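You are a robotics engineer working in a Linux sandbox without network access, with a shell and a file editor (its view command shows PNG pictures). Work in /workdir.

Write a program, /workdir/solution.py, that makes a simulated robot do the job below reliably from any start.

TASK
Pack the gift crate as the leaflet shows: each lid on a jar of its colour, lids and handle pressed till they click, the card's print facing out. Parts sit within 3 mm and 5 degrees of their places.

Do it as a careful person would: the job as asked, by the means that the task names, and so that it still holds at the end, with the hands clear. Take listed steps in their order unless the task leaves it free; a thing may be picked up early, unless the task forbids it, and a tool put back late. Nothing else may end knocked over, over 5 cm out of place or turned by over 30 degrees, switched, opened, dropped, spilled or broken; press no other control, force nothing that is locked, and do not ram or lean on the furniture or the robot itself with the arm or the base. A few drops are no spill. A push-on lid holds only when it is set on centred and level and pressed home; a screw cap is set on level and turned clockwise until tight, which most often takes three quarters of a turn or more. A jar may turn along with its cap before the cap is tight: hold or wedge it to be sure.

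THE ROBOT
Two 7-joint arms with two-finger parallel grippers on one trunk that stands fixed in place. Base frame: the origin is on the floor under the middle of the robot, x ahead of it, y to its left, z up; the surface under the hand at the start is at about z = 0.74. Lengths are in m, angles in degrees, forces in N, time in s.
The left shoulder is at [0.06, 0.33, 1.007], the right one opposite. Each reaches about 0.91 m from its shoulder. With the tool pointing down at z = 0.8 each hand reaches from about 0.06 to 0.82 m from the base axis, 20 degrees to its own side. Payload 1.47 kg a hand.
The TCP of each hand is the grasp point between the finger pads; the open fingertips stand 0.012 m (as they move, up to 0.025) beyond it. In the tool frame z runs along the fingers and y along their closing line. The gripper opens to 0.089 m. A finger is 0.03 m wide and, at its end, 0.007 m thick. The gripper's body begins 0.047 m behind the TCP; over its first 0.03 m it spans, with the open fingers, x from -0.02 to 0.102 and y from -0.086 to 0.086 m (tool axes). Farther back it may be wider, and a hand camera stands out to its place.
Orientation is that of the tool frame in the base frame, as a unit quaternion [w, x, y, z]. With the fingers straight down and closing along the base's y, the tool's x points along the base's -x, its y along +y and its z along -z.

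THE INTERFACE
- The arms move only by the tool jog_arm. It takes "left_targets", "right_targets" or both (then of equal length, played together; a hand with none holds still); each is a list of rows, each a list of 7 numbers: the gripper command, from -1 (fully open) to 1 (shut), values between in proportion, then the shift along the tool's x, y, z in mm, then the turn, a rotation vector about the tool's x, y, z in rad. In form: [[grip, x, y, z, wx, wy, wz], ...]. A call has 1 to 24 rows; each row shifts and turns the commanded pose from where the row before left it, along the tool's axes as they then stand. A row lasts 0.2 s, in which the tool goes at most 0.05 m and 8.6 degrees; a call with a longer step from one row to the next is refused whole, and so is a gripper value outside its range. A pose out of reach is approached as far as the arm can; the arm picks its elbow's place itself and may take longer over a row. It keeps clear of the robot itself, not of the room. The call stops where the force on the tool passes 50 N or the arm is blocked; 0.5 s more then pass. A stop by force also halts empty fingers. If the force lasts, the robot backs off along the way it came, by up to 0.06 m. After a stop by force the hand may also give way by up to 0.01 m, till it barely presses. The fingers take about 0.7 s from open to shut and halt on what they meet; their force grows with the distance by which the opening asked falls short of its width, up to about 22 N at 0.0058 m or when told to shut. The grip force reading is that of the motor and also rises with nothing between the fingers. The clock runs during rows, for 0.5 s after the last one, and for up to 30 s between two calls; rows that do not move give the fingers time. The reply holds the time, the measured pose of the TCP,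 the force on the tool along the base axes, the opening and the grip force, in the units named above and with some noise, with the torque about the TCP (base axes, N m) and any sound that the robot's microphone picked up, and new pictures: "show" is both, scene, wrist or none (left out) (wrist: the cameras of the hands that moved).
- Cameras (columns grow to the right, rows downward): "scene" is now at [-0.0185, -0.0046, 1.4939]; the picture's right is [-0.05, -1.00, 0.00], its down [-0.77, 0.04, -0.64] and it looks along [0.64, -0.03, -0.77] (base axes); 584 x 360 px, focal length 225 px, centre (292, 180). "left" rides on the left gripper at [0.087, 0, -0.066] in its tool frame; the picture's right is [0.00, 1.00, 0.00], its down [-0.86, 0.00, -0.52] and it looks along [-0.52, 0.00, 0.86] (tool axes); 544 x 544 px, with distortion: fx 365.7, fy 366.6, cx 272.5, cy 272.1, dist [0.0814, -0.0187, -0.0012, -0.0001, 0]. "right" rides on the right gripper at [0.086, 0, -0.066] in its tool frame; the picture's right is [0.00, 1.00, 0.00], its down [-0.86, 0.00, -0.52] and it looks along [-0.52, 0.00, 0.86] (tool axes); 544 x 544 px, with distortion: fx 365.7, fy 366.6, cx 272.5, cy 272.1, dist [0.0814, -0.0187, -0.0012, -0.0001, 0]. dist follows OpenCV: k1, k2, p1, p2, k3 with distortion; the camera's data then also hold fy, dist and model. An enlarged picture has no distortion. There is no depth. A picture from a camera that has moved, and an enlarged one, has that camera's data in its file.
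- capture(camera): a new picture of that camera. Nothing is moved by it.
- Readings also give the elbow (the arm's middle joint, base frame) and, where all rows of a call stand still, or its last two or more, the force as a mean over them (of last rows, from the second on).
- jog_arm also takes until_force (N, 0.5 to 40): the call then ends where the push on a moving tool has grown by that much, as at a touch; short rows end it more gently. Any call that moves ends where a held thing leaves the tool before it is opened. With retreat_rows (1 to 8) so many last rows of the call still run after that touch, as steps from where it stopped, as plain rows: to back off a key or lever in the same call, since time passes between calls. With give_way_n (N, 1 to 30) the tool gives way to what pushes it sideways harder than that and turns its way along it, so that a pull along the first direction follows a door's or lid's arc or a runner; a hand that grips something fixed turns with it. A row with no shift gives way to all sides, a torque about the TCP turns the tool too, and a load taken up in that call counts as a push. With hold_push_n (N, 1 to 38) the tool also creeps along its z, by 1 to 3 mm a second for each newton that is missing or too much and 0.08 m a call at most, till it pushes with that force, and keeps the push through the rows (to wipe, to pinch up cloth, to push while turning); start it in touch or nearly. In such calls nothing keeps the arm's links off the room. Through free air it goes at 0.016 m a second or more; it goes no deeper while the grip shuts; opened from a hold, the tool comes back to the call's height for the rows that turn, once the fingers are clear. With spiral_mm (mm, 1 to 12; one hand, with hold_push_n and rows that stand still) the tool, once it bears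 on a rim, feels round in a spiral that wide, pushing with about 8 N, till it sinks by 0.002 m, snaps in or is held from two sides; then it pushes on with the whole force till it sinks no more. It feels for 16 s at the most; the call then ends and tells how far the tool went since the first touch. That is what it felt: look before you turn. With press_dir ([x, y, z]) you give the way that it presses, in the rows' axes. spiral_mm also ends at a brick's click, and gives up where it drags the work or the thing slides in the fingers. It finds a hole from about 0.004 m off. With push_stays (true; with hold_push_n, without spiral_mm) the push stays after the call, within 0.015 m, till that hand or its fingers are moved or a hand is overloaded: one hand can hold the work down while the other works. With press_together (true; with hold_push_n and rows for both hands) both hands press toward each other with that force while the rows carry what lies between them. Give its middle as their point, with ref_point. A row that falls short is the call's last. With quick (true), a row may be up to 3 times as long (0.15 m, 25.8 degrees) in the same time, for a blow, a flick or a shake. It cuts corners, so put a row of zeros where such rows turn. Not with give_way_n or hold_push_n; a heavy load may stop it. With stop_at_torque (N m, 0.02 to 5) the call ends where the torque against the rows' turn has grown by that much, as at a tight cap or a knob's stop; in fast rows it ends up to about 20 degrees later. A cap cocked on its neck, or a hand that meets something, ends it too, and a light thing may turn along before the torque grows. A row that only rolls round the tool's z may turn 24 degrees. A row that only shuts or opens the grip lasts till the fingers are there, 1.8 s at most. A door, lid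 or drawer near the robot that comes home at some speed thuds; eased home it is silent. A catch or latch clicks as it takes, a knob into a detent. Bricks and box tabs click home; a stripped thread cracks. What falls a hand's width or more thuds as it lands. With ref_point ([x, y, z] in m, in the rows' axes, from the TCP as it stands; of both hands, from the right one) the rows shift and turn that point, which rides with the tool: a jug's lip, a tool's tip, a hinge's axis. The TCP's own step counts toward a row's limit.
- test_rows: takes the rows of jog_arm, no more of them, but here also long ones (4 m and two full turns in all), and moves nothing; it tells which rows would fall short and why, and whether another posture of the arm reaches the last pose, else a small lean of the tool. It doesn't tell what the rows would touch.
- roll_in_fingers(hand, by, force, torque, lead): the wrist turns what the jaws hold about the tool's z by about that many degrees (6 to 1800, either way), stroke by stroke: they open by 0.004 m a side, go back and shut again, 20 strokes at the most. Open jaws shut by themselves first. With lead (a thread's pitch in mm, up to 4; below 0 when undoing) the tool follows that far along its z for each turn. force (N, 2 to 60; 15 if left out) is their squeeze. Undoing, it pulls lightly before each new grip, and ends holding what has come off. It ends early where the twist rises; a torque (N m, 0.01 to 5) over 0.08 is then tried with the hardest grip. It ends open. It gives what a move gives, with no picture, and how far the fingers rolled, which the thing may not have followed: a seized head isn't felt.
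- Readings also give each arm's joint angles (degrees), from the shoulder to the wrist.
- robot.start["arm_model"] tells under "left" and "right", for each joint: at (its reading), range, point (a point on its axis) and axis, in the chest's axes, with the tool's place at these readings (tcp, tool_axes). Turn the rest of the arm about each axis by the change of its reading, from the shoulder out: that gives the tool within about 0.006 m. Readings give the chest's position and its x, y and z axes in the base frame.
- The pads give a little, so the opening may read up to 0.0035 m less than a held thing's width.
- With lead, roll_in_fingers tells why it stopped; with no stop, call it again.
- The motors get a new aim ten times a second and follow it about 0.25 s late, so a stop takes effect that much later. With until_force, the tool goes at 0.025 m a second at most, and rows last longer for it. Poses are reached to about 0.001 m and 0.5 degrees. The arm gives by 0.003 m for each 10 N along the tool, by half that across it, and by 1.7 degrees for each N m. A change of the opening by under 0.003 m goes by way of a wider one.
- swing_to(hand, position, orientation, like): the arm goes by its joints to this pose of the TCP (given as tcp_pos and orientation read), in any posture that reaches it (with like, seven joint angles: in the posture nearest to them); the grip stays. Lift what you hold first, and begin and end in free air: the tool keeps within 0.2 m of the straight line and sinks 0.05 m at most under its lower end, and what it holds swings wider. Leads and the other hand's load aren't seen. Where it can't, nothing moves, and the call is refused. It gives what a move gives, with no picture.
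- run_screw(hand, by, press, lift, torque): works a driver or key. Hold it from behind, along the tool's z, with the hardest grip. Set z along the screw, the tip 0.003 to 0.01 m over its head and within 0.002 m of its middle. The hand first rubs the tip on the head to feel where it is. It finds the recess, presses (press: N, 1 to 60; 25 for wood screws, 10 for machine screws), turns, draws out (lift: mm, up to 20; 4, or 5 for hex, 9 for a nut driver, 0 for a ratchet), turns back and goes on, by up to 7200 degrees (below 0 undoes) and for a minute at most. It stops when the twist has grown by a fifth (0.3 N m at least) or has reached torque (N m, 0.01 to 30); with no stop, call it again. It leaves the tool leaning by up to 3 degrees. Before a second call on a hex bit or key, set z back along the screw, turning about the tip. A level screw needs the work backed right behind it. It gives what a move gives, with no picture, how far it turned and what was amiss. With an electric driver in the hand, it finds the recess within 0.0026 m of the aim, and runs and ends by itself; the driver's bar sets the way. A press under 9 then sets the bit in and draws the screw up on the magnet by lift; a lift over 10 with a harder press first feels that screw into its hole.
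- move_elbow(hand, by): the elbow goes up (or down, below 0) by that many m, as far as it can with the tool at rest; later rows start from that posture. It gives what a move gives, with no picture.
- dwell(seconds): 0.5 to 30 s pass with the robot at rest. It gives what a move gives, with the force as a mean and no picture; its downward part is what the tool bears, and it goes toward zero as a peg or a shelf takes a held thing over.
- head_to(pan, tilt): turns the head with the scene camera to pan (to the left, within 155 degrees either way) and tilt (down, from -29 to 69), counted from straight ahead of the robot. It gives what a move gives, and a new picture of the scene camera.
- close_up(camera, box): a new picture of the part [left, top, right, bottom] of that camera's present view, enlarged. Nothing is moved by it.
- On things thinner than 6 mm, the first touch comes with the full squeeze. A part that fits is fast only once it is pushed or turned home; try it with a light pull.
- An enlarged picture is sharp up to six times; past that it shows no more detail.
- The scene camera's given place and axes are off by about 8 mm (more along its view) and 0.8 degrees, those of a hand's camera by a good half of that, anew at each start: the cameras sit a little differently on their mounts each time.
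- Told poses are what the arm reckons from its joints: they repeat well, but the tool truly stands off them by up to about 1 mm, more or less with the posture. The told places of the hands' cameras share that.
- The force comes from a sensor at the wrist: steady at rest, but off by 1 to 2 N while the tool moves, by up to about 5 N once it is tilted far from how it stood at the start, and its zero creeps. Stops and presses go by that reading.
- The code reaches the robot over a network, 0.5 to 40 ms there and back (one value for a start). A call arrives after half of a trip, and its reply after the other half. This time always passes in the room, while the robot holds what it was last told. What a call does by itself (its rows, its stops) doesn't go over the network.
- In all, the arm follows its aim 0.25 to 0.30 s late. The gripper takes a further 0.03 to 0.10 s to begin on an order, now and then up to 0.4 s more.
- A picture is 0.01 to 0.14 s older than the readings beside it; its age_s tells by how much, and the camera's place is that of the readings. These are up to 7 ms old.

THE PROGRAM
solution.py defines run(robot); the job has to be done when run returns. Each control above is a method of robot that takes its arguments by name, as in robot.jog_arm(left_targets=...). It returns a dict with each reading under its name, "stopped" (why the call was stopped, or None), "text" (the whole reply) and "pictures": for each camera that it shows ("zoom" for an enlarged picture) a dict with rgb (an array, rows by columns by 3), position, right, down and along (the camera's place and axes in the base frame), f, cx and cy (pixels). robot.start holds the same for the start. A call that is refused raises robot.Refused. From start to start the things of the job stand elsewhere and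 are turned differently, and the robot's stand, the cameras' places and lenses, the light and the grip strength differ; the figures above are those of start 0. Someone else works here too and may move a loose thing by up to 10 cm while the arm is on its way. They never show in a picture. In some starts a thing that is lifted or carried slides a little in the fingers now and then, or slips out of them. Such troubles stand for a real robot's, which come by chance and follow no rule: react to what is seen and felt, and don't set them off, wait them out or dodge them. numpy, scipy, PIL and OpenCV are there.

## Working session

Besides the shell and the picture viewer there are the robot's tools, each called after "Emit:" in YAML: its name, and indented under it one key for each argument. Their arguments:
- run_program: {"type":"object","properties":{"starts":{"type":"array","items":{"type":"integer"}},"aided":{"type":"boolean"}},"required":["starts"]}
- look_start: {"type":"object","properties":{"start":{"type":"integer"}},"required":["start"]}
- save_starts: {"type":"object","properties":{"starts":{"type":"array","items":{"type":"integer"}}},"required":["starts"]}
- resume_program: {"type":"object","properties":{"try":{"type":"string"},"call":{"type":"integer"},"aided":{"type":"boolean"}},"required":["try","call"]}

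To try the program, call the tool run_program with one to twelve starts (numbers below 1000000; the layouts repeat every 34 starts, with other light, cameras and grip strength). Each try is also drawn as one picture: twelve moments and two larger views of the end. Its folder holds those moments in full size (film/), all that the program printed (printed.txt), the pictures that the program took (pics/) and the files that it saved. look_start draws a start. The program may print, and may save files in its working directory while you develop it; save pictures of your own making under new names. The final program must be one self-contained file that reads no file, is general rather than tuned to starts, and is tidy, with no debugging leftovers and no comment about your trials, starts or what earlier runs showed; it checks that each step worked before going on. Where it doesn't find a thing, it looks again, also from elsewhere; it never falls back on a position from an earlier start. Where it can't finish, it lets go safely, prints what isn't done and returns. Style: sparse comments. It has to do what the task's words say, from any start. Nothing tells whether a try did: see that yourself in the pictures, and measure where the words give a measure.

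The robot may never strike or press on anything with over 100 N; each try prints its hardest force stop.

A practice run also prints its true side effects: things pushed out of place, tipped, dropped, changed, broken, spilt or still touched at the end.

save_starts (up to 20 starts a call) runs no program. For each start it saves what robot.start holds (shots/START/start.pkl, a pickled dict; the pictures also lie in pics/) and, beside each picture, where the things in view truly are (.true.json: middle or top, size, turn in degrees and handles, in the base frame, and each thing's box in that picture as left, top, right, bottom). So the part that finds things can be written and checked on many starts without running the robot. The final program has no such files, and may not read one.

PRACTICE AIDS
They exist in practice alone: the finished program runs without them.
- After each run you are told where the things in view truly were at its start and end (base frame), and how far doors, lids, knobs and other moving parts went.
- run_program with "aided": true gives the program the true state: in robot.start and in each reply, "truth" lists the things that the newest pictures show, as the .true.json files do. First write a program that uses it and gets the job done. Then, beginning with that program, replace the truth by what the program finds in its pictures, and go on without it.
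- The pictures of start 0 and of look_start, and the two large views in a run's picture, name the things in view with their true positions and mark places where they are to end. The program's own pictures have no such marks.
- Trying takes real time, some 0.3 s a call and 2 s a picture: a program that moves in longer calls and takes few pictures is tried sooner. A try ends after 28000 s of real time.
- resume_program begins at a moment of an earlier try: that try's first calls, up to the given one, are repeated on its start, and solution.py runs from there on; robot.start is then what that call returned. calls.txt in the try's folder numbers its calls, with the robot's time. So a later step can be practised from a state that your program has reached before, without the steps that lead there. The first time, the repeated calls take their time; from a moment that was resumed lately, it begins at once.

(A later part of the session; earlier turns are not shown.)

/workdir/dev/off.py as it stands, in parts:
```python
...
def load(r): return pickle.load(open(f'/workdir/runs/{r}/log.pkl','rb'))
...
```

Emit:
run_program:
  starts: [0,1,2,3,4,5,6,7,8,9]
  aided: true

```text
start 0: the program ran to its end; ended at 56 s after 36 calls; force stops 0; side effects: none; picture: runs/012_start0/film.png
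truly, at the start (base frame, m): gift crate middle [0.59, -0.06, 0.764], turned -90.0 degrees; long divider middle [0.728, 0.22, 0.766], turned -90.0 degrees; short divider middle [0.654, 0.22, 0.766], turned 0.0 degrees; short divider middle [0.691, 0.22, 0.766], turned 0.0 degrees; chilli jar middle [0.862, 0.22, 0.782], turned -77.0 degrees; chilli jar middle [0.428, -0.105, 0.782], turned -154.0 degrees; celery jar middle [0.512, 0.3, 0.786], turned -90.0 degrees; celery jar middle [0.73, 0.012, 0.782], turned -93.0 degrees; cheese jar middle [0.411, 0.309, 0.782], turned 124.0 degrees; cheese jar middle [0.41, 0.135, 0.782], turned 51.0 degrees; gift card middle [0.748, -0.31, 0.774], turned -91.0 degrees; red lid middle [0.388, -0.231, 0.746], turned 69.0 degrees; red lid middle [0.686, -0.286, 0.75], turned 84.0 degrees; green lid middle [0.652, -0.358, 0.75], turned -102.0 degrees; green lid middle [0.708, -0.061, 0.746], turned 94.0 degrees; yellow lid middle [0.425, 0.029, 0.746], turned 11.0 degrees
truly, at the end (base frame, m): gift crate middle [0.59, -0.06, 0.764], turned -90.0 degrees; long divider middle [0.728, 0.22, 0.766], turned -90.0 degrees; short divider middle [0.654, 0.22, 0.766], turned 0.0 degrees; short divider middle [0.691, 0.22, 0.766], turned 0.0 degrees; chilli jar middle [0.862, 0.22, 0.782], turned -77.0 degrees; chilli jar middle [0.428, -0.105, 0.782], turned -154.0 degrees; celery jar middle [0.512, 0.3, 0.786], turned -90.0 degrees; celery jar middle [0.73, 0.012, 0.782], turned -93.0 degrees; cheese jar middle [0.411, 0.309, 0.782], turned 124.0 degrees; cheese jar middle [0.41, 0.135, 0.782], turned 51.0 degrees; gift card middle [0.748, -0.31, 0.774], turned -91.0 degrees; red lid middle [0.388, -0.231, 0.746], turned 69.0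 degrees; red lid middle [0.686, -0.286, 0.75], turned 84.0 degrees; green lid middle [0.652, -0.358, 0.75], turned -102.0 degrees; green lid middle [0.708, -0.061, 0.746], turned 94.0 degrees; yellow lid middle [0.425, 0.029, 0.746], turned 11.0 degrees
[-42.2, -17.2, -1.6, 124.1, -0.3, 73.3, -93.4] (np.float64(0.000300000000000004), np.float64(0.3260447824317093))
[-41.7, -17.4, -2.0, 124.4, -0.6, 73.0, -93.3] (np.float64(0.0006480740698407575), np.float64(0.1505531467870759))
right cal 0 [ 0.632 -0.039  0.937] [0.593 0.   ] [6.4, 40.3, 32.3, 70.1, -21.0, 75.2, 11.0] None
right cal 0 [ 0.578 -0.037  0.91 ] [  0.541 -87.469] [-9.0, 37.1, 51.1, 89.1, -30.2, 68.5, -69.6] None
right cal 0 [ 0.523 -0.068  0.971] [   0.503 -157.513] [-32.1, 31.6, 76.1, 100.4, -32.0, 73.6, -135.4] None
right cal 0 [ 0.607 -0.093  0.92 ] [ 0.544 86.48 ] [5.3, 28.4, 23.0, 88.8, -11.8, 65.4, 94.0] None
right survey 0 [ 0.622 -0.256  1.034] [  0.562 -12.452] [-19.6, 20.1, 33.9, 83.4, -11.1, 79.6, -5.1] None
right survey 20 [ 0.766 -0.394  1.041] [  0.612 -26.138] [-25.1, 38.2, 29.5, 61.3, -10.9, 66.0, -21.3] None
left cal 10 [ 0.605 -0.071  0.943] [0.584 0.   ] [12.5, 39.8, 36.1, 74.8, -25.8, 63.1, 13.4] None
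left cal 0 [ 0.574 -0.081  0.91 ] [  0.602 -87.711] [11.3, 50.6, 48.6, 66.0, -36.6, 77.9, -70.8] None
left cal 0 [ 0.525 -0.041  0.971] [   0.561 -157.776] [-7.0, 43.6, 69.1, 81.5, -40.5, 82.1, -134.8] None
left cal 0 [ 0.612 -0.031  0.92 ] [ 0.605 86.816] [21.7, 42.8, 18.9, 65.1, -13.4, 74.2, 93.8] None
left survey 0 [0.622 0.056 1.034] [0.614 6.005] [6.4, 35.7, 33.3, 61.1, -18.9, 87.8, 14.9] None
left survey 20 [0.766 0.194 1.041] [ 0.614 -9.54 ] [-7.8, 39.3, 30.7, 60.4, -18.0, 65.0, -1.8] None

start 1: the program ran to its end; ended at 55 s after 35 calls; force stops 0; side effects: none; picture: runs/012_start1/film.png
truly, at the start (base frame, m): gift crate middle [0.646, -0.176, 0.764], turned -91.0 degrees; long divider middle [0.788, 0.134, 0.766], turned -89.0 degrees; short divider middle [0.714, 0.132, 0.766], turned 1.0 degrees; short divider middle [0.751, 0.133, 0.766], turned 1.0 degrees; chilli jar middle [0.457, -0.03, 0.782], turned -58.0 degrees; chilli jar middle [0.47, -0.11, 0.782], turned -92.0 degrees; celery jar middle [0.435, 0.133, 0.782], turned -132.0 degrees; celery jar middle [0.77, -0.184, 0.782], turned 78.0 degrees; cheese jar middle [0.462, 0.245, 0.782], turned 151.0 degrees; cheese jar middle [0.61, 0.186, 0.786], turned 90.0 degrees; gift card middle [0.782, -0.404, 0.774], turned -90.0 degrees; red lid middle [0.396, -0.357, 0.746], turned 74.0 degrees; red lid middle [0.774, -0.284, 0.746], turned 127.0 degrees; green lid middle [0.601, -0.599, 0.746], turned -71.0 degrees; green lid middle [0.837, -0.452, 0.746], turned 32.0 degrees; yellow lid middle [0.461, -0.243, 0.746], turned -17.0 degrees
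truly, at the end (base frame, m): gift crate middle [0.646, -0.176, 0.764], turned -91.0 degrees; long divider middle [0.788, 0.134, 0.766], turned -89.0 degrees; short divider middle [0.714, 0.132, 0.766], turned 1.0 degrees; short divider middle [0.751, 0.133, 0.766], turned 1.0 degrees; chilli jar middle [0.457, -0.03, 0.782], turned -58.0 degrees; chilli jar middle [0.47, -0.11, 0.782], turned -92.0 degrees; celery jar middle [0.435, 0.133, 0.782], turned -132.0 degrees; celery jar middle [0.77, -0.184, 0.782], turned 78.0 degrees; cheese jar middle [0.462, 0.245, 0.782], turned 151.0 degrees; cheese jar middle [0.61, 0.186, 0.786], turned 90.0 degrees; gift card middle [0.782, -0.404, 0.774], turned -90.0 degrees; red lid middle [0.396, -0.357, 0.746], turned 74.0 degrees; red lid middle [0.774, -0.284, 0.746], turned 127.0 degrees; green lid middle [0.601, -0.599, 0.746], turned -71.0 degrees; green lid middle [0.837, -0.452, 0.746], turned 32.0 degrees; yellow lid middle [0.461, -0.243, 0.746], turned -17.0 degrees
[-41.9, -17.3, -1.8, 124.2, -0.5, 73.2, -93.6] (np.float64(0.0006708203932499045), np.float64(0.12481558641822948))
[-41.9, -17.3, -1.9, 124.3, -0.5, 73.1, -93.5] (np.float64(0.0008062257748298901), np.float64(0.15055314678708312))
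right cal 0 [ 0.691 -0.164  0.937] [0.604 0.   ] [-0.5, 41.8, 25.3, 65.7, -17.2, 76.1, 8.7] None
right cal 0 [ 0.639 -0.151  0.91 ] [  0.552 -87.514] [-14.9, 36.7, 43.5, 85.7, -26.3, 68.3, -72.1] None
right cal 0 [ 0.579 -0.17   0.971] [   0.513 -157.563] [-35.7, 25.5, 63.6, 98.6, -24.1, 70.8, -141.1] None
right cal 0 [ 0.655 -0.211  0.92 ] [ 0.555 86.543] [0.0, 29.7, 14.4, 85.4, -7.4, 66.0, 91.0] None
right survey 0 [ 0.622 -0.256  1.034] [  0.562 -12.481] [-16.3, 19.8, 29.8, 83.1, -9.8, 79.7, -6.3] None
right survey 20 [ 0.766 -0.394  1.041] [  0.612 -26.161] [-23.2, 37.2, 26.0, 62.1, -8.3, 65.2, -22.5] None
left cal 20 [ 0.639 -0.17   0.943] [ 0.626 -0.   ] [25.4, 53.7, 31.9, 52.9, -29.5, 59.5, 11.3] None
left cal None [ 0.57  -0.142  0.91 ] [  0.637 -88.054] [27.6, 59.3, 39.9, 43.5, -33.9, 85.3, -76.8] None
left cal -10 [ 0.553 -0.141  0.957] [   0.596 -156.521] [13.6, 48.0, 54.3, 67.8, -44.6, 74.1, -136.3] None
left cal None [ 0.607 -0.099  0.92 ] [ 0.64  87.293] [34.6, 65.8, 43.6, 23.5, -43.6, 100.3, -44.1] fell short
left survey 0 [0.622 0.056 1.034] [0.614 6.034] [0.7, 38.8, 45.1, 60.6, -26.6, 89.8, 18.8] None
left survey 20 [0.766 0.194 1.041] [ 0.614 -9.513] [-13.6, 41.9, 42.4, 60.3, -27.7, 66.4, 2.4] None

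start 2: the program ran to its end; ended at 62 s after 36 calls; force stops 0; side effects: none; picture: runs/012_start2/film.png
truly, at the start (base frame, m): gift crate middle [0.628, -0.095, 0.764], turned -87.0 degrees; long divider middle [0.791, 0.177, 0.766], turned -91.0 degrees; short divider middle [0.717, 0.178, 0.766], turned -1.0 degrees; short divider middle [0.754, 0.178, 0.766], turned -1.0 degrees; chilli jar middle [0.37, 0.226, 0.782], turned -131.0 degrees; chilli jar middle [0.448, 0.051, 0.782], turned -132.0 degrees; celery jar middle [0.576, 0.261, 0.786], turned -91.0 degrees; celery jar middle [0.764, -0.022, 0.782], turned 123.0 degrees; cheese jar middle [0.579, 0.173, 0.786], turned 105.0 degrees; cheese jar middle [0.842, 0.233, 0.782], turned 7.0 degrees; gift card middle [0.782, -0.354, 0.774], turned -90.0 degrees; red lid middle [0.615, -0.568, 0.746], turned 97.0 degrees; red lid middle [0.736, -0.379, 0.75], turned 164.0 degrees; green lid middle [0.432, -0.103, 0.746], turned 17.0 degrees; green lid middle [0.491, -0.463, 0.746], turned 79.0 degrees; yellow lid middle [0.462, -0.225, 0.746], turned 104.0 degrees
truly, at the end (base frame, m): gift crate middle [0.628, -0.095, 0.764], turned -87.0 degrees; long divider middle [0.791, 0.177, 0.766], turned -91.0 degrees; short divider middle [0.717, 0.178, 0.766], turned -1.0 degrees; short divider middle [0.754, 0.178, 0.766], turned -1.0 degrees; chilli jar middle [0.37, 0.226, 0.782], turned -131.0 degrees; chilli jar middle [0.448, 0.051, 0.782], turned -132.0 degrees; celery jar middle [0.576, 0.261, 0.786], turned -91.0 degrees; celery jar middle [0.764, -0.022, 0.782], turned 123.0 degrees; cheese jar middle [0.579, 0.173, 0.786], turned 105.0 degrees; cheese jar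 middle [0.842, 0.233, 0.782], turned 7.0 degrees; gift card middle [0.782, -0.354, 0.774], turned -90.0 degrees; red lid middle [0.615, -0.568, 0.746], turned 97.0 degrees; red lid middle [0.736, -0.379, 0.75], turned 164.0 degrees; green lid middle [0.432, -0.103, 0.746], turned 17.0 degrees; green lid middle [0.491, -0.463, 0.746], turned 79.0 degrees; yellow lid middle [0.462, -0.225, 0.746], turned 104.0 degrees
[-41.5, -17.4, -2.3, 124.3, -0.5, 73.1, -93.3] (np.float64(0.00037416573867738264), np.float64(0.3052419081814828))
[-39.8, -17.5, -3.8, 124.3, -1.0, 73.0, -93.1] (np.float64(0.00028284271247458785), np.float64(0.23561331415465248))
right cal 0 [ 0.671 -0.077  0.937] [ 0.612 -0.   ] [6.3, 45.4, 28.8, 61.1, -20.6, 78.5, 9.4] None
right cal 0 [ 0.618 -0.071  0.91 ] [  0.56  -87.549] [-8.2, 40.1, 46.9, 82.4, -30.1, 70.6, -70.3] None
right cal 0 [ 0.561 -0.098  0.971] [   0.521 -157.602] [-29.4, 31.9, 68.7, 95.3, -30.7, 74.3, -137.6] None
right cal 0 [ 0.642 -0.129  0.92 ] [ 0.563 86.592] [5.9, 31.6, 17.5, 82.9, -10.0, 66.8, 92.7] None
right survey 0 [ 0.622 -0.256  1.034] [  0.562 -12.491] [-17.3, 20.4, 31.2, 82.5, -10.4, 80.3, -6.2] None
right survey 20 [ 0.766 -0.394  1.041] [  0.612 -26.171] [-23.8, 38.0, 27.2, 61.0, -9.0, 66.0, -22.2] None
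left cal 10 [ 0.643 -0.106  0.943] [0.633 0.   ] [22.7, 54.3, 32.6, 48.0, -27.8, 73.7, 9.9] None
left cal None [ 0.6   -0.106  0.91 ] [  0.636 -87.877] [23.6, 59.6, 40.7, 43.7, -34.4, 85.5, -76.6] None
left cal 0 [ 0.563 -0.075  0.971] [   0.609 -157.953] [8.3, 48.4, 56.8, 63.1, -38.9, 85.9, -140.2] None
left cal None [ 0.637 -0.057  0.92 ] [ 0.639 87.047] [27.9, 55.0, 14.9, 43.0, -12.3, 83.0, 91.4] None
left survey 0 [0.622 0.056 1.034] [0.614 6.042] [8.1, 35.0, 30.1, 61.3, -16.7, 87.4, 14.0] None
left survey 20 [0.766 0.194 1.041] [ 0.614 -9.506] [-5.9, 38.8, 27.2, 60.3, -15.9, 64.7, -2.5] None

start 3: the program ran to its end; ended at 57 s after 36 calls; force stops 0; side effects: none; picture: runs/012_start3/film.png
truly, at the start (base frame, m): gift crate middle [0.585, -0.047, 0.764], turned -85.0 degrees; long divider middle [0.731, 0.233, 0.766], turned -89.0 degrees; short divider middle [0.657, 0.232, 0.766], turned 1.0 degrees; short divider middle [0.694, 0.232, 0.766], turned 1.0 degrees; chilli jar middle [0.373, 0.11, 0.782], turned -18.0 degrees; chilli jar middle [0.516, 0.15, 0.786], turned -9.0 degrees; celery jar middle [0.514, 0.31, 0.786], turned -89.0 degrees; celery jar middle [0.598, 0.151, 0.786], turned 111.0 degrees; cheese jar middle [0.597, 0.27, 0.786], turned 88.0 degrees; cheese jar middle [0.515, 0.23, 0.786], turned -49.0 degrees; gift card middle [0.732, -0.304, 0.774], turned -90.0 degrees; red lid middle [0.42, -0.171, 0.746], turned 82.0 degrees; red lid middle [0.728, -0.123, 0.746], turned 75.0 degrees; green lid middle [0.425, 0.028, 0.746], turned -169.0 degrees; green lid middle [0.618, -0.245, 0.75], turned 2.0 degrees; yellow lid middle [0.382, -0.263, 0.746], turned -143.0 degrees
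truly, at the end (base frame, m): gift crate middle [0.585, -0.047, 0.764], turned -85.0 degrees; long divider middle [0.731, 0.233, 0.766], turned -89.0 degrees; short divider middle [0.657, 0.232, 0.766], turned 1.0 degrees; short divider middle [0.694, 0.232, 0.766], turned 1.0 degrees; chilli jar middle [0.373, 0.11, 0.782], turned -18.0 degrees; chilli jar middle [0.516, 0.15, 0.786], turned -9.0 degrees; celery jar middle [0.514, 0.31, 0.786], turned -89.0 degrees; celery jar middle [0.598, 0.151, 0.786], turned 111.0 degrees; cheese jar middle [0.597, 0.27, 0.786], turned 88.0 degrees; cheese jar middle [0.515, 0.23, 0.786], turned -49.0 degrees; gift card middle [0.732, -0.304, 0.774], turned -90.0 degrees; red lid middle [0.42, -0.171, 0.746], turned 82.0 degrees; red lid middle [0.728, -0.123, 0.746], turned 75.0 degrees; green lid middle [0.425, 0.028, 0.746], turned -169.0 degrees; green lid middle [0.618, -0.245, 0.75], turned 2.0 degrees; yellow lid middle [0.382, -0.263, 0.746], turned -143.0 degrees
[-42.1, -17.3, -1.6, 124.1, -0.5, 73.2, -93.5] (np.float64(9.999999999998899e-05), np.float64(0.1269284533414501))
[-42.1, -17.4, -1.7, 124.3, -0.4, 73.0, -93.6] (np.float64(0.00037416573867735293), np.float64(0.24906009543098562))
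right cal 0 [ 0.626 -0.025  0.937] [ 0.594 -0.   ] [6.8, 41.3, 34.3, 69.9, -22.5, 75.7, 11.4] None
right cal 0 [ 0.573 -0.024  0.91 ] [  0.542 -87.474] [-8.0, 38.4, 52.5, 88.5, -31.9, 69.1, -68.5] None
right cal 0 [ 0.518 -0.057  0.971] [   0.504 -157.519] [-30.5, 32.9, 76.4, 99.6, -32.9, 74.4, -134.8] None
right cal 0 [ 0.602 -0.079  0.92 ] [ 0.546 86.487] [6.6, 28.6, 23.2, 88.5, -12.1, 65.4, 94.1] None
right survey 0 [ 0.622 -0.256  1.034] [  0.562 -12.478] [-19.4, 20.5, 33.8, 83.2, -11.4, 79.7, -5.5] None
right survey 20 [ 0.766 -0.394  1.041] [  0.612 -26.165] [-25.1, 38.4, 29.5, 61.1, -10.7, 66.0, -21.2] None
left cal 10 [ 0.6   -0.058  0.943] [0.572 0.   ] [9.3, 38.1, 37.9, 78.0, -26.1, 62.3, 14.1] None
left cal 0 [ 0.57  -0.068  0.91 ] [  0.591 -87.669] [7.5, 49.0, 50.9, 70.5, -36.9, 76.8, -69.6] None
left cal 0 [ 0.52  -0.029  0.971] [   0.55  -157.731] [-10.7, 41.8, 70.5, 85.4, -39.6, 80.4, -134.3] None
left cal 0 [ 0.606 -0.017  0.92 ] [ 0.594 86.758] [18.7, 40.0, 21.1, 70.2, -13.8, 72.3, 93.4] None
left survey 0 [0.622 0.056 1.034] [0.614 6.042] [7.0, 35.4, 32.2, 61.3, -17.9, 87.6, 14.8] None
left survey 20 [0.766 0.194 1.041] [ 0.614 -9.511] [-8.3, 39.7, 32.0, 60.0, -19.6, 65.4, -1.1] None

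start 4: the program ran to its end; ended at 58 s after 36 calls; force stops 0; side effects: none; picture: runs/012_start4/film.png
truly, at the start (base frame, m): gift crate middle [0.572, 0.054, 0.764], turned -88.0 degrees; long divider middle [0.74, 0.322, 0.766], turned -91.0 degrees; short divider middle [0.666, 0.324, 0.766], turned -1.0 degrees; short divider middle [0.703, 0.323, 0.766], turned -1.0 degrees; chilli jar middle [0.603, 0.366, 0.786], turned -31.0 degrees; chilli jar middle [0.447, -0.058, 0.782], turned -91.0 degrees; celery jar middle [0.409, 0.338, 0.782], turned 128.0 degrees; celery jar middle [0.613, 0.237, 0.786], turned -84.0 degrees; cheese jar middle [0.52, 0.286, 0.786], turned 21.0 degrees; cheese jar middle [0.417, 0.102, 0.782], turned 38.0 degrees; gift card middle [0.732, -0.204, 0.774], turned -90.0 degrees; red lid middle [0.651, -0.416, 0.746], turned 118.0 degrees; red lid middle [0.889, -0.218, 0.746], turned 59.0 degrees; green lid middle [0.712, 0.138, 0.746], turned -58.0 degrees; green lid middle [0.716, 0.002, 0.746], turned -144.0 degrees; yellow lid middle [0.391, -0.139, 0.746], turned -148.0 degrees
truly, at the end (base frame, m): gift crate middle [0.572, 0.054, 0.764], turned -88.0 degrees; long divider middle [0.74, 0.322, 0.766], turned -91.0 degrees; short divider middle [0.666, 0.324, 0.766], turned -1.0 degrees; short divider middle [0.703, 0.323, 0.766], turned -1.0 degrees; chilli jar middle [0.603, 0.366, 0.786], turned -31.0 degrees; chilli jar middle [0.447, -0.058, 0.782], turned -91.0 degrees; celery jar middle [0.409, 0.338, 0.782], turned 128.0 degrees; celery jar middle [0.613, 0.237, 0.786], turned -84.0 degrees; cheese jar middle [0.52, 0.286, 0.786], turned 21.0 degrees; cheese jar middle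 [0.417, 0.102, 0.782], turned 38.0 degrees; gift card middle [0.732, -0.204, 0.774], turned -90.0 degrees; red lid middle [0.651, -0.416, 0.746], turned 118.0 degrees; red lid middle [0.889, -0.218, 0.746], turned 59.0 degrees; green lid middle [0.712, 0.138, 0.746], turned -58.0 degrees; green lid middle [0.716, 0.002, 0.746], turned -144.0 degrees; yellow lid middle [0.391, -0.139, 0.746], turned -148.0 degrees
[-42.2, -17.3, -1.5, 124.2, -0.5, 73.1, -93.6] (np.float64(0.00043588989435405757), np.float64(0.1269284533414501))
[-42.0, -17.5, -1.8, 124.4, -0.4, 72.9, -93.5] (np.float64(0.00019999999999997797), np.float64(0.24906009543098562))
right cal 0 [0.61  0.082 0.937] [0.636 0.   ] [22.7, 54.7, 34.4, 46.1, -27.6, 85.4, 10.0] None
right cal 0 [0.556 0.075 0.91 ] [  0.585 -87.647] [7.2, 47.7, 51.6, 73.1, -36.7, 75.8, -69.3] None
right cal 0 [0.507 0.034 0.971] [   0.544 -157.707] [-11.4, 41.2, 71.8, 87.3, -39.4, 80.1, -134.0] None
right cal 0 [0.594 0.025 0.92 ] [ 0.588 86.727] [19.4, 38.5, 21.4, 72.7, -13.7, 71.5, 94.2] None
right survey 0 [ 0.622 -0.256  1.034] [  0.562 -12.45 ] [-16.8, 20.0, 30.4, 83.0, -10.0, 79.5, -6.6] None
right survey 20 [ 0.766 -0.394  1.041] [  0.612 -26.138] [-23.4, 37.8, 26.4, 60.9, -8.5, 66.0, -22.3] None
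left cal 0 [0.613 0.032 0.937] [ 0.58 -0.  ] [4.3, 37.7, 35.3, 75.5, -21.9, 73.3, 11.8] None
left cal 0 [0.56  0.031 0.91 ] [  0.528 -87.41 ] [-10.7, 35.7, 53.8, 92.9, -30.9, 67.3, -68.0] None
left cal 0 [0.505 0.064 0.971] [   0.491 -157.448] [-35.0, 30.6, 79.6, 103.6, -31.5, 72.9, -135.2] None
left cal 0 [0.589 0.086 0.92 ] [ 0.532 86.398] [2.4, 26.5, 27.3, 92.5, -13.0, 64.4, 94.6] None
left survey 0 [0.622 0.056 1.034] [0.614 6.013] [4.1, 37.0, 37.9, 60.5, -21.5, 88.7, 16.2] None
left survey 20 [0.766 0.194 1.041] [ 0.614 -9.536] [-11.7, 40.4, 37.7, 61.0, -23.7, 65.3, 0.7] None

start 5: the program ran to its end; ended at 59 s after 36 calls; force stops 0; side effects: none; picture: runs/012_start5/film.png
truly, at the start (base frame, m): gift crate middle [0.524, -0.045, 0.764], turned -176.0 degrees; long divider middle [0.778, 0.27, 0.766], turned -90.0 degrees; short divider middle [0.704, 0.27, 0.766], turned 0.0 degrees; short divider middle [0.741, 0.27, 0.766], turned 0.0 degrees; chilli jar middle [0.382, 0.23, 0.782], turned -126.0 degrees; chilli jar middle [0.735, -0.013, 0.782], turned -87.0 degrees; celery jar middle [0.468, 0.239, 0.782], turned 81.0 degrees; celery jar middle [0.867, 0.302, 0.782], turned 27.0 degrees; cheese jar middle [0.576, 0.357, 0.786], turned 146.0 degrees; cheese jar middle [0.646, 0.216, 0.786], turned 153.0 degrees; gift card middle [0.782, -0.254, 0.774], turned -90.0 degrees; red lid middle [0.718, -0.447, 0.746], turned -65.0 degrees; red lid middle [0.732, -0.094, 0.746], turned 70.0 degrees; green lid middle [0.644, -0.212, 0.75], turned -90.0 degrees; green lid middle [0.437, -0.222, 0.746], turned -79.0 degrees; yellow lid middle [0.604, -0.477, 0.746], turned -104.0 degrees
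truly, at the end (base frame, m): gift crate middle [0.524, -0.045, 0.764], turned -176.0 degrees; long divider middle [0.778, 0.27, 0.766], turned -90.0 degrees; short divider middle [0.704, 0.27, 0.766], turned 0.0 degrees; short divider middle [0.741, 0.27, 0.766], turned 0.0 degrees; chilli jar middle [0.382, 0.23, 0.782], turned -126.0 degrees; chilli jar middle [0.735, -0.013, 0.782], turned -87.0 degrees; celery jar middle [0.468, 0.239, 0.782], turned 81.0 degrees; celery jar middle [0.867, 0.302, 0.782], turned 27.0 degrees; cheese jar middle [0.576, 0.357, 0.786], turned 146.0 degrees; cheese jar middle [0.646, 0.216, 0.786], turned 153.0 degrees; gift card middle [0.782, -0.254, 0.774], turned -90.0 degrees; red lid middle [0.718, -0.447, 0.746], turned -65.0 degrees; red lid middle [0.732, -0.094, 0.746], turned 70.0 degrees; green lid middle [0.644, -0.212, 0.75], turned -90.0 degrees; green lid middle [0.437, -0.222, 0.746], turned -79.0 degrees; yellow lid middle [0.604, -0.477, 0.746], turned -104.0 degrees
[-42.0, -17.4, -1.7, 124.3, -0.4, 73.1, -93.9] (np.float64(0.00041231056256172067), np.float64(0.4027916428075926))
[-42.3, -17.4, -1.6, 124.3, -0.3, 73.0, -93.9] (np.float64(0.00024494897427829084), np.float64(0.19544930618336356))
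right cal 0 [ 0.564 -0.02   0.937] [0.545 0.   ] [0.7, 30.7, 39.9, 87.9, -20.8, 69.2, 12.7] None
right cal 0 [ 0.51  -0.023  0.91 ] [  0.493 -87.234] [-17.2, 30.6, 61.1, 103.5, -29.8, 63.8, -67.4] None
right cal 0 [ 0.458 -0.059  0.971] [   0.458 -157.252] [-44.8, 30.9, 92.1, 112.0, -32.7, 72.2, -132.6] None
right cal 0 [ 0.543 -0.076  0.92 ] [ 0.496 86.154] [-2.5, 19.9, 34.3, 103.0, -12.5, 61.0, 94.6] None
right survey 0 [ 0.622 -0.256  1.034] [  0.562 -12.47 ] [-25.0, 21.9, 41.4, 83.2, -14.3, 80.1, -3.6] None
right survey 20 [ 0.766 -0.394  1.041] [  0.612 -26.156] [-30.0, 40.3, 38.5, 61.2, -17.7, 66.7, -18.0] None
left cal 0 [ 0.56  -0.074  0.937] [0.595 0.   ] [14.5, 43.6, 39.7, 68.4, -27.0, 77.2, 13.3] None
left cal 0 [ 0.507 -0.065  0.91 ] [  0.543 -87.475] [-1.3, 42.3, 59.2, 87.9, -37.6, 71.6, -65.4] None
left cal 0 [ 0.46  -0.023  0.971] [   0.504 -157.52 ] [-21.8, 39.7, 82.6, 99.0, -40.1, 78.2, -130.5] None
left cal 0 [ 0.547 -0.017  0.92 ] [ 0.546 86.489] [12.4, 29.9, 29.4, 88.3, -15.6, 66.0, 96.4] None
left survey 0 [0.622 0.056 1.034] [0.614 6.03 ] [4.8, 37.3, 37.3, 59.9, -21.6, 89.2, 16.2] None
left survey 20 [0.766 0.194 1.041] [ 0.614 -9.52 ] [-10.9, 40.8, 37.2, 60.2, -23.8, 65.6, 0.9] None

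start 6: the program ran to its end; ended at 58 s after 36 calls; force stops 0; side effects: none; picture: runs/012_start6/film.png
truly, at the start (base frame, m): gift crate middle [0.59, -0.06, 0.764], turned -90.0 degrees; long divider middle [0.728, 0.22, 0.766], turned -90.0 degrees; short divider middle [0.654, 0.22, 0.766], turned 0.0 degrees; short divider middle [0.691, 0.22, 0.766], turned 0.0 degrees; chilli jar middle [0.806, 0.276, 0.782], turned -110.0 degrees; chilli jar middle [0.402, 0.158, 0.782], turned -117.0 degrees; celery jar middle [0.391, 0.281, 0.782], turned 73.0 degrees; celery jar middle [0.727, -0.006, 0.782], turned 156.0 degrees; cheese jar middle [0.594, 0.3, 0.786], turned 30.0 degrees; cheese jar middle [0.415, 0.041, 0.782], turned -78.0 degrees; gift card middle [0.732, -0.304, 0.774], turned -90.0 degrees; red lid middle [0.393, -0.31, 0.746], turned -178.0 degrees; red lid middle [0.678, -0.326, 0.75], turned -59.0 degrees; green lid middle [0.811, -0.314, 0.746], turned 173.0 degrees; green lid middle [0.56, -0.343, 0.75], turned 35.0 degrees; yellow lid middle [0.42, -0.208, 0.746], turned -172.0 degrees
truly, at the end (base frame, m): gift crate middle [0.59, -0.06, 0.764], turned -90.0 degrees; long divider middle [0.728, 0.22, 0.766], turned -90.0 degrees; short divider middle [0.654, 0.22, 0.766], turned 0.0 degrees; short divider middle [0.691, 0.22, 0.766], turned 0.0 degrees; chilli jar middle [0.806, 0.276, 0.782], turned -110.0 degrees; chilli jar middle [0.402, 0.158, 0.782], turned -117.0 degrees; celery jar middle [0.391, 0.281, 0.782], turned 73.0 degrees; celery jar middle [0.727, -0.006, 0.782], turned 156.0 degrees; cheese jar middle [0.594, 0.3, 0.786], turned 30.0 degrees; cheese jar middle [0.415, 0.041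, 0.782], turned -78.0 degrees; gift card middle [0.732, -0.304, 0.774], turned -90.0 degrees; red lid middle [0.393, -0.31, 0.746], turned -178.0 degrees; red lid middle [0.678, -0.326, 0.75], turned -59.0 degrees; green lid middle [0.811, -0.314, 0.746], turned 173.0 degrees; green lid middle [0.56, -0.343, 0.75], turned 35.0 degrees; yellow lid middle [0.42, -0.208, 0.746], turned -172.0 degrees
[-41.8, -17.5, -2.1, 124.3, -0.4, 73.0, -93.6] (np.float64(0.000640312423743249), np.float64(0.34747892299343874))
[-42.2, -17.3, -1.8, 124.3, -0.3, 73.1, -94.0] (np.float64(0.001019803902718597), np.float64(0.2620073776707592))
right cal 0 [ 0.632 -0.039  0.937] [ 0.593 -0.   ] [6.2, 41.3, 33.2, 69.4, -22.0, 75.9, 11.4] None
right cal 0 [ 0.578 -0.037  0.91 ] [  0.541 -87.467] [-9.4, 37.6, 51.7, 89.1, -30.9, 68.4, -68.8] None
right cal 0 [ 0.523 -0.068  0.971] [   0.503 -157.512] [-31.5, 31.6, 75.6, 100.0, -32.2, 74.2, -135.8] None
right cal 0 [ 0.607 -0.093  0.92 ] [ 0.544 86.478] [5.5, 28.2, 22.6, 89.1, -11.4, 65.0, 93.8] None
right survey 0 [ 0.622 -0.256  1.034] [  0.562 -12.48 ] [-19.2, 20.3, 33.3, 83.4, -10.9, 79.4, -5.8] None
right survey 20 [ 0.766 -0.394  1.041] [  0.612 -26.165] [-25.0, 38.3, 29.1, 61.1, -10.3, 66.0, -21.9] None
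left cal 10 [ 0.605 -0.071  0.943] [0.584 0.   ] [12.0, 40.6, 36.9, 73.7, -26.5, 64.1, 13.6] None
left cal 0 [ 0.574 -0.081  0.91 ] [  0.602 -87.711] [11.3, 51.8, 49.5, 64.5, -37.4, 79.2, -70.8] None
left cal 0 [ 0.525 -0.041  0.971] [   0.561 -157.776] [-6.9, 43.2, 68.5, 81.7, -40.1, 81.7, -134.7] None
left cal 0 [ 0.612 -0.031  0.92 ] [ 0.605 86.816] [20.5, 42.7, 20.7, 65.7, -14.2, 73.7, 93.8] None
left survey 0 [0.622 0.056 1.034] [0.614 6.038] [7.3, 35.7, 31.9, 60.7, -18.0, 87.8, 14.4] None
left survey 20 [0.766 0.194 1.041] [ 0.614 -9.513] [-8.5, 39.4, 32.0, 60.7, -19.4, 64.9, -1.1] None

start 7: the program ran to its end; ended at 59 s after 36 calls; force stops 0; side effects: none; picture: runs/012_start7/film.png
truly, at the start (base frame, m): gift crate middle [0.624, -0.057, 0.764], turned -142.0 degrees; long divider middle [0.728, 0.22, 0.766], turned -90.0 degrees; short divider middle [0.654, 0.22, 0.766], turned 0.0 degrees; short divider middle [0.691, 0.22, 0.766], turned 0.0 degrees; chilli jar middle [0.606, 0.13, 0.786], turned -69.0 degrees; chilli jar middle [0.4, 0.163, 0.782], turned 115.0 degrees; celery jar middle [0.512, 0.3, 0.786], turned -90.0 degrees; celery jar middle [0.393, 0.063, 0.782], turned 41.0 degrees; cheese jar middle [0.297, 0.23, 0.782], turned -141.0 degrees; cheese jar middle [0.405, -0.076, 0.782], turned 131.0 degrees; gift card middle [0.732, -0.304, 0.774], turned -90.0 degrees; red lid middle [0.335, -0.337, 0.746], turned -97.0 degrees; red lid middle [0.857, -0.335, 0.746], turned 45.0 degrees; green lid middle [0.524, -0.26, 0.75], turned -165.0 degrees; green lid middle [0.627, -0.526, 0.746], turned -32.0 degrees; yellow lid middle [0.378, -0.23, 0.746], turned 167.0 degrees
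truly, at the end (base frame, m): gift crate middle [0.624, -0.057, 0.764], turned -142.0 degrees; long divider middle [0.728, 0.22, 0.766], turned -90.0 degrees; short divider middle [0.654, 0.22, 0.766], turned 0.0 degrees; short divider middle [0.691, 0.22, 0.766], turned 0.0 degrees; chilli jar middle [0.606, 0.13, 0.786], turned -69.0 degrees; chilli jar middle [0.4, 0.163, 0.782], turned 115.0 degrees; celery jar middle [0.512, 0.3, 0.786], turned -90.0 degrees; celery jar middle [0.393, 0.063, 0.782], turned 41.0 degrees; cheese jar middle [0.297, 0.23, 0.782], turned -141.0 degrees; cheese jar middle [0.405, -0.076, 0.782], turned 131.0 degrees; gift card middle [0.732, -0.304, 0.774], turned -90.0 degrees; red lid middle [0.335, -0.337, 0.746], turned -97.0 degrees; red lid middle [0.857, -0.335, 0.746], turned 45.0 degrees; green lid middle [0.524, -0.26, 0.75], turned -165.0 degrees; green lid middle [0.627, -0.526, 0.746], turned -32.0 degrees; yellow lid middle [0.378, -0.23, 0.746], turned 167.0 degrees
[-41.6, -17.5, -2.2, 124.4, -0.5, 73.0, -93.5] (np.float64(0.0007348469228349782), np.float64(0.24906009543098562))
[-41.6, -17.5, -2.0, 124.5, -0.7, 72.9, -93.3] (np.float64(0.0005830951894844943), np.float64(0.1505531467870759))
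right cal 0 [ 0.666 -0.037  0.937] [ 0.624 -0.   ] [11.1, 48.8, 29.3, 54.4, -21.8, 81.5, 9.0] None
right cal 0 [ 0.613 -0.033  0.91 ] [  0.572 -87.596] [-3.6, 42.5, 47.1, 78.6, -31.3, 72.1, -70.6] None
right cal 0 [ 0.557 -0.064  0.971] [   0.532 -157.652] [-22.8, 35.0, 67.8, 91.1, -33.1, 76.8, -136.8] None
right cal 0 [ 0.64 -0.09  0.92] [ 0.575 86.657] [10.6, 34.5, 16.6, 78.3, -9.8, 68.7, 92.2] None
right survey 0 [ 0.622 -0.256  1.034] [  0.562 -12.471] [-15.4, 19.6, 28.7, 83.1, -9.5, 79.7, -6.4] None
right survey 20 [ 0.766 -0.394  1.041] [  0.612 -26.155] [-23.0, 36.8, 25.0, 62.6, -7.1, 64.8, -23.0] None
left cal 10 [ 0.64  -0.068  0.943] [ 0.609 -0.   ] [15.5, 46.4, 33.2, 62.6, -26.0, 67.8, 11.9] None
left cal 0 [ 0.609 -0.079  0.91 ] [  0.627 -87.798] [17.3, 56.2, 42.8, 51.7, -34.5, 82.4, -74.8] None
left cal 0 [ 0.559 -0.04   0.971] [   0.585 -157.869] [-1.1, 45.5, 62.4, 72.8, -39.9, 83.8, -137.2] None
left cal 0 [ 0.645 -0.027  0.92 ] [ 0.63  86.937] [24.8, 51.0, 14.0, 50.1, -10.9, 80.0, 91.3] None
left survey 0 [0.622 0.056 1.034] [0.614 6.026] [8.2, 34.9, 29.8, 61.4, -16.5, 87.3, 14.2] None
left survey 20 [0.766 0.194 1.041] [ 0.614 -9.522] [-5.9, 38.6, 27.2, 60.4, -15.6, 64.4, -2.9] None

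start 8: the program ran to its end; ended at 59 s after 36 calls; force stops 0; side effects: none; picture: runs/012_start8/film.png
truly, at the start (base frame, m): gift crate middle [0.59, -0.01, 0.764], turned -90.0 degrees; long divider middle [0.728, 0.27, 0.766], turned -90.0 degrees; short divider middle [0.654, 0.27, 0.766], turned 0.0 degrees; short divider middle [0.691, 0.27, 0.766], turned 0.0 degrees; chilli jar middle [0.866, 0.332, 0.782], turned -59.0 degrees; chilli jar middle [0.512, 0.19, 0.786], turned -10.0 degrees; celery jar middle [0.413, 0.286, 0.782], turned 62.0 degrees; celery jar middle [0.713, 0.088, 0.782], turned 80.0 degrees; cheese jar middle [0.603, 0.204, 0.786], turned -1.0 degrees; cheese jar middle [0.409, 0.12, 0.782], turned -40.0 degrees; gift card middle [0.732, -0.254, 0.774], turned -90.0 degrees; red lid middle [0.552, -0.325, 0.75], turned -13.0 degrees; red lid middle [0.724, -0.015, 0.746], turned 43.0 degrees; green lid middle [0.555, -0.444, 0.746], turned -44.0 degrees; green lid middle [0.546, -0.206, 0.75], turned 61.0 degrees; yellow lid middle [0.307, -0.226, 0.746], turned -146.0 degrees
truly, at the end (base frame, m): gift crate middle [0.59, -0.01, 0.764], turned -90.0 degrees; long divider middle [0.728, 0.27, 0.766], turned -90.0 degrees; short divider middle [0.654, 0.27, 0.766], turned 0.0 degrees; short divider middle [0.691, 0.27, 0.766], turned 0.0 degrees; chilli jar middle [0.866, 0.332, 0.782], turned -59.0 degrees; chilli jar middle [0.512, 0.19, 0.786], turned -10.0 degrees; celery jar middle [0.413, 0.286, 0.782], turned 62.0 degrees; celery jar middle [0.713, 0.088, 0.782], turned 80.0 degrees; cheese jar middle [0.603, 0.204, 0.786], turned -1.0 degrees; cheese jar middle [0.409, 0.12, 0.782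], turned -40.0 degrees; gift card middle [0.732, -0.254, 0.774], turned -90.0 degrees; red lid middle [0.552, -0.325, 0.75], turned -13.0 degrees; red lid middle [0.724, -0.015, 0.746], turned 43.0 degrees; green lid middle [0.555, -0.444, 0.746], turned -44.0 degrees; green lid middle [0.546, -0.206, 0.75], turned 61.0 degrees; yellow lid middle [0.307, -0.226, 0.746], turned -146.0 degrees
[-41.6, -17.3, -2.1, 124.3, -0.7, 73.2, -93.5] (np.float64(0.000489897948556627), np.float64(0.1269284533414501))
[-41.8, -17.2, -2.0, 124.0, -0.5, 73.5, -93.4] (np.float64(0.0005477225575051565), np.float64(0.3985415105038111))
right cal 0 [0.63  0.014 0.937] [ 0.616 -0.   ] [13.8, 46.9, 32.2, 59.3, -23.5, 79.7, 10.1] None
right cal 0 [0.576 0.013 0.91 ] [  0.564 -87.567] [-1.9, 43.3, 51.9, 81.1, -34.8, 72.2, -67.9] None
right cal 0 [ 0.524 -0.023  0.971] [   0.525 -157.62 ] [-21.9, 37.2, 73.6, 93.7, -36.6, 77.2, -134.2] None
right cal 0 [ 0.609 -0.041  0.92 ] [ 0.567 86.616] [12.3, 33.4, 21.1, 81.0, -12.1, 67.9, 93.5] None
right survey 0 [ 0.622 -0.256  1.034] [  0.562 -12.48 ] [-17.7, 20.1, 31.6, 83.3, -10.4, 79.4, -6.1] None
right survey 20 [ 0.766 -0.394  1.041] [  0.612 -26.163] [-24.2, 37.5, 27.4, 61.9, -9.2, 65.5, -22.0] None
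left cal 0 [ 0.629 -0.035  0.937] [ 0.626 -0.   ] [17.2, 50.6, 31.9, 52.2, -24.3, 82.5, 9.6] None
left cal 0 [ 0.576 -0.032  0.91 ] [  0.575 -87.608] [1.9, 45.6, 51.1, 76.6, -35.5, 74.2, -68.8] None
left cal 0 [0.524 0.005 0.971] [   0.535 -157.665] [-17.3, 38.7, 71.8, 90.3, -37.5, 78.5, -134.2] None
left cal 0 [0.61  0.021 0.92 ] [ 0.578 86.673] [13.9, 36.1, 22.0, 76.9, -13.4, 69.8, 94.2] None
left survey 0 [0.622 0.056 1.034] [0.614 6.038] [6.3, 35.7, 33.3, 61.1, -18.7, 87.8, 15.1] None
left survey 20 [0.766 0.194 1.041] [ 0.614 -9.512] [-9.2, 39.6, 33.1, 60.9, -20.2, 64.6, -0.8] None

start 9: the program ran to its end; ended at 62 s after 36 calls; force stops 0; side effects: none; picture: runs/012_start9/film.png
truly, at the start (base frame, m): gift crate middle [0.462, -0.053, 0.764], turned 1.0 degrees; long divider middle [0.728, 0.23, 0.766], turned -90.0 degrees; short divider middle [0.654, 0.23, 0.766], turned 0.0 degrees; short divider middle [0.691, 0.23, 0.766], turned 0.0 degrees; chilli jar middle [0.506, 0.171, 0.786], turned 180.0 degrees; chilli jar middle [0.686, -0.075, 0.782], turned 107.0 degrees; celery jar middle [0.511, 0.309, 0.786], turned -90.0 degrees; celery jar middle [0.601, 0.208, 0.786], turned -21.0 degrees; cheese jar middle [0.593, 0.31, 0.786], turned 30.0 degrees; cheese jar middle [0.325, 0.201, 0.782], turned -128.0 degrees; gift card middle [0.732, -0.304, 0.774], turned -90.0 degrees; red lid middle [0.683, -0.161, 0.746], turned 66.0 degrees; red lid middle [0.649, -0.273, 0.75], turned 17.0 degrees; green lid middle [0.559, -0.176, 0.746], turned -10.0 degrees; green lid middle [0.55, -0.257, 0.75], turned -7.0 degrees; yellow lid middle [0.384, -0.222, 0.746], turned -74.0 degrees
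truly, at the end (base frame, m): gift crate middle [0.462, -0.053, 0.764], turned 1.0 degrees; long divider middle [0.728, 0.23, 0.766], turned -90.0 degrees; short divider middle [0.654, 0.23, 0.766], turned 0.0 degrees; short divider middle [0.691, 0.23, 0.766], turned 0.0 degrees; chilli jar middle [0.506, 0.171, 0.786], turned 180.0 degrees; chilli jar middle [0.686, -0.075, 0.782], turned 107.0 degrees; celery jar middle [0.511, 0.309, 0.786], turned -90.0 degrees; celery jar middle [0.601, 0.208, 0.786], turned -21.0 degrees; cheese jar middle [0.593, 0.31, 0.786], turned 30.0 degrees; cheese jar middle [0.325, 0.201, 0.782], turned -128.0 degrees; gift card middle [0.732, -0.304, 0.774], turned -90.0 degrees; red lid middle [0.683, -0.161, 0.746], turned 66.0 degrees; red lid middle [0.649, -0.273, 0.75], turned 17.0 degrees; green lid middle [0.559, -0.176, 0.746], turned -10.0 degrees; green lid middle [0.55, -0.257, 0.75], turned -7.0 degrees; yellow lid middle [0.384, -0.222, 0.746], turned -74.0 degrees
[-41.8, -17.5, -2.0, 124.4, -0.5, 73.0, -93.4] (np.float64(0.0007348469228349782), np.float64(0.1891767106867435))
[-41.9, -17.5, -1.7, 124.4, -0.7, 73.0, -93.4] (np.float64(0.0005385164807134323), np.float64(0.2620073776707469))
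right cal 0 [ 0.501 -0.026  0.937] [ 0.492 -0.   ] [-9.9, 20.1, 50.2, 104.1, -17.1, 63.7, 11.9] None
right cal 0 [ 0.447 -0.031  0.91 ] [  0.439 -86.914] [-29.3, 21.1, 72.6, 117.0, -23.7, 58.6, -69.4] None
right cal 0 [ 0.397 -0.07   0.971] [   0.408 -156.887] [-58.7, 35.5, 109.2, 123.3, -34.8, 73.1, -128.8] None
right cal 0 [ 0.483 -0.083  0.92 ] [ 0.443 85.71 ] [-78.0, -28.7, 99.2, 115.1, 31.9, 64.0, 62.4] None
right survey 0 [ 0.622 -0.256  1.034] [  0.562 -12.467] [-127.9, -28.2, 120.2, 82.7, 24.3, 82.7, -27.8] None
right survey 20 [ 0.766 -0.394  1.041] [  0.612 -26.157] [-161.5, -44.0, 130.1, 59.1, 45.7, 74.7, -44.5] None
left cal 0 [ 0.496 -0.085  0.937] [ 0.555 -0.   ] [7.7, 35.8, 49.2, 84.7, -27.7, 72.1, 16.1] None
left cal 0 [ 0.444 -0.072  0.91 ] [  0.503 -87.287] [-7.0, 38.4, 67.5, 99.4, -37.9, 68.7, -62.9] None
left cal 0 [ 0.4   -0.026  0.971] [   0.467 -157.311] [-28.3, 42.4, 94.4, 108.7, -43.2, 78.9, -125.9] None
left cal 0 [ 0.487 -0.027  0.92 ] [ 0.506 86.227] [7.3, 23.1, 37.8, 100.1, -15.5, 62.2, 96.4] None
left survey 0 [0.622 0.056 1.034] [0.614 6.038] [1.4, 38.6, 43.6, 60.1, -25.4, 89.7, 17.8] None
left survey 20 [0.766 0.194 1.041] [ 0.613 -9.517] [-14.3, 42.2, 43.4, 60.4, -28.6, 66.7, 2.9] None
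```

```bash
cd /workdir; sed -i 's/;print(rd\[a.side+._joint angles.\],apart(a.pose,a.rest))//; s/;print(a.side,tag,tilt.*$//' dev/d1.py; grep -n print dev/d1.py; cat dev/p0_head.py dev/p1_model.py dev/p2_arm.py dev/d1.py > solution.py; python3 -c "
import pickle
s=pickle.load(open('shots/0/start.pkl','rb'))
for j in s['arm_model']['left']: print(j) if not isinstance(j,str) else print(j,s['arm_model']['left'][j])
"
```

```text
at [38.03, -21.45, -16.27, 126.54, -6.08, 74.37, -155.37]
range [[-175.0, 175.0], [-116.0, 118.0], [-175.0, 175.0], [-3.0, 181.0], [-175.0, 175.0], [-95.0, 178.0], [-175.0, 175.0]]
point [[0.06, 0.33, 0.0], [0.06, 0.33, 0.0], [-0.0244, 0.396, 0.2727], [0.0216, 0.3787, 0.2911], [0.344, 0.2408, 0.2721], [0.344, 0.2408, 0.2721], [0.4129, 0.2093, 0.1749]]
axis [[0.0, 0.0, -1.0], [0.6161, 0.7877, 0.0], [0.288, -0.2253, -0.9307], [0.3861, 0.9168, -0.1024], [-0.8756, 0.3992, 0.2722], [0.4147, 0.91, -0.0005], [0.0028, -0.0008, 1.0]]
slides [False, False, False, False, False, False, False]
tcp [0.4125, 0.2095, 0.0251]
tool_axes [[-1.0, -0.0022, 0.0028], [-0.0022, 1.0, 0.0008], [-0.0028, 0.0008, -1.0]]
```

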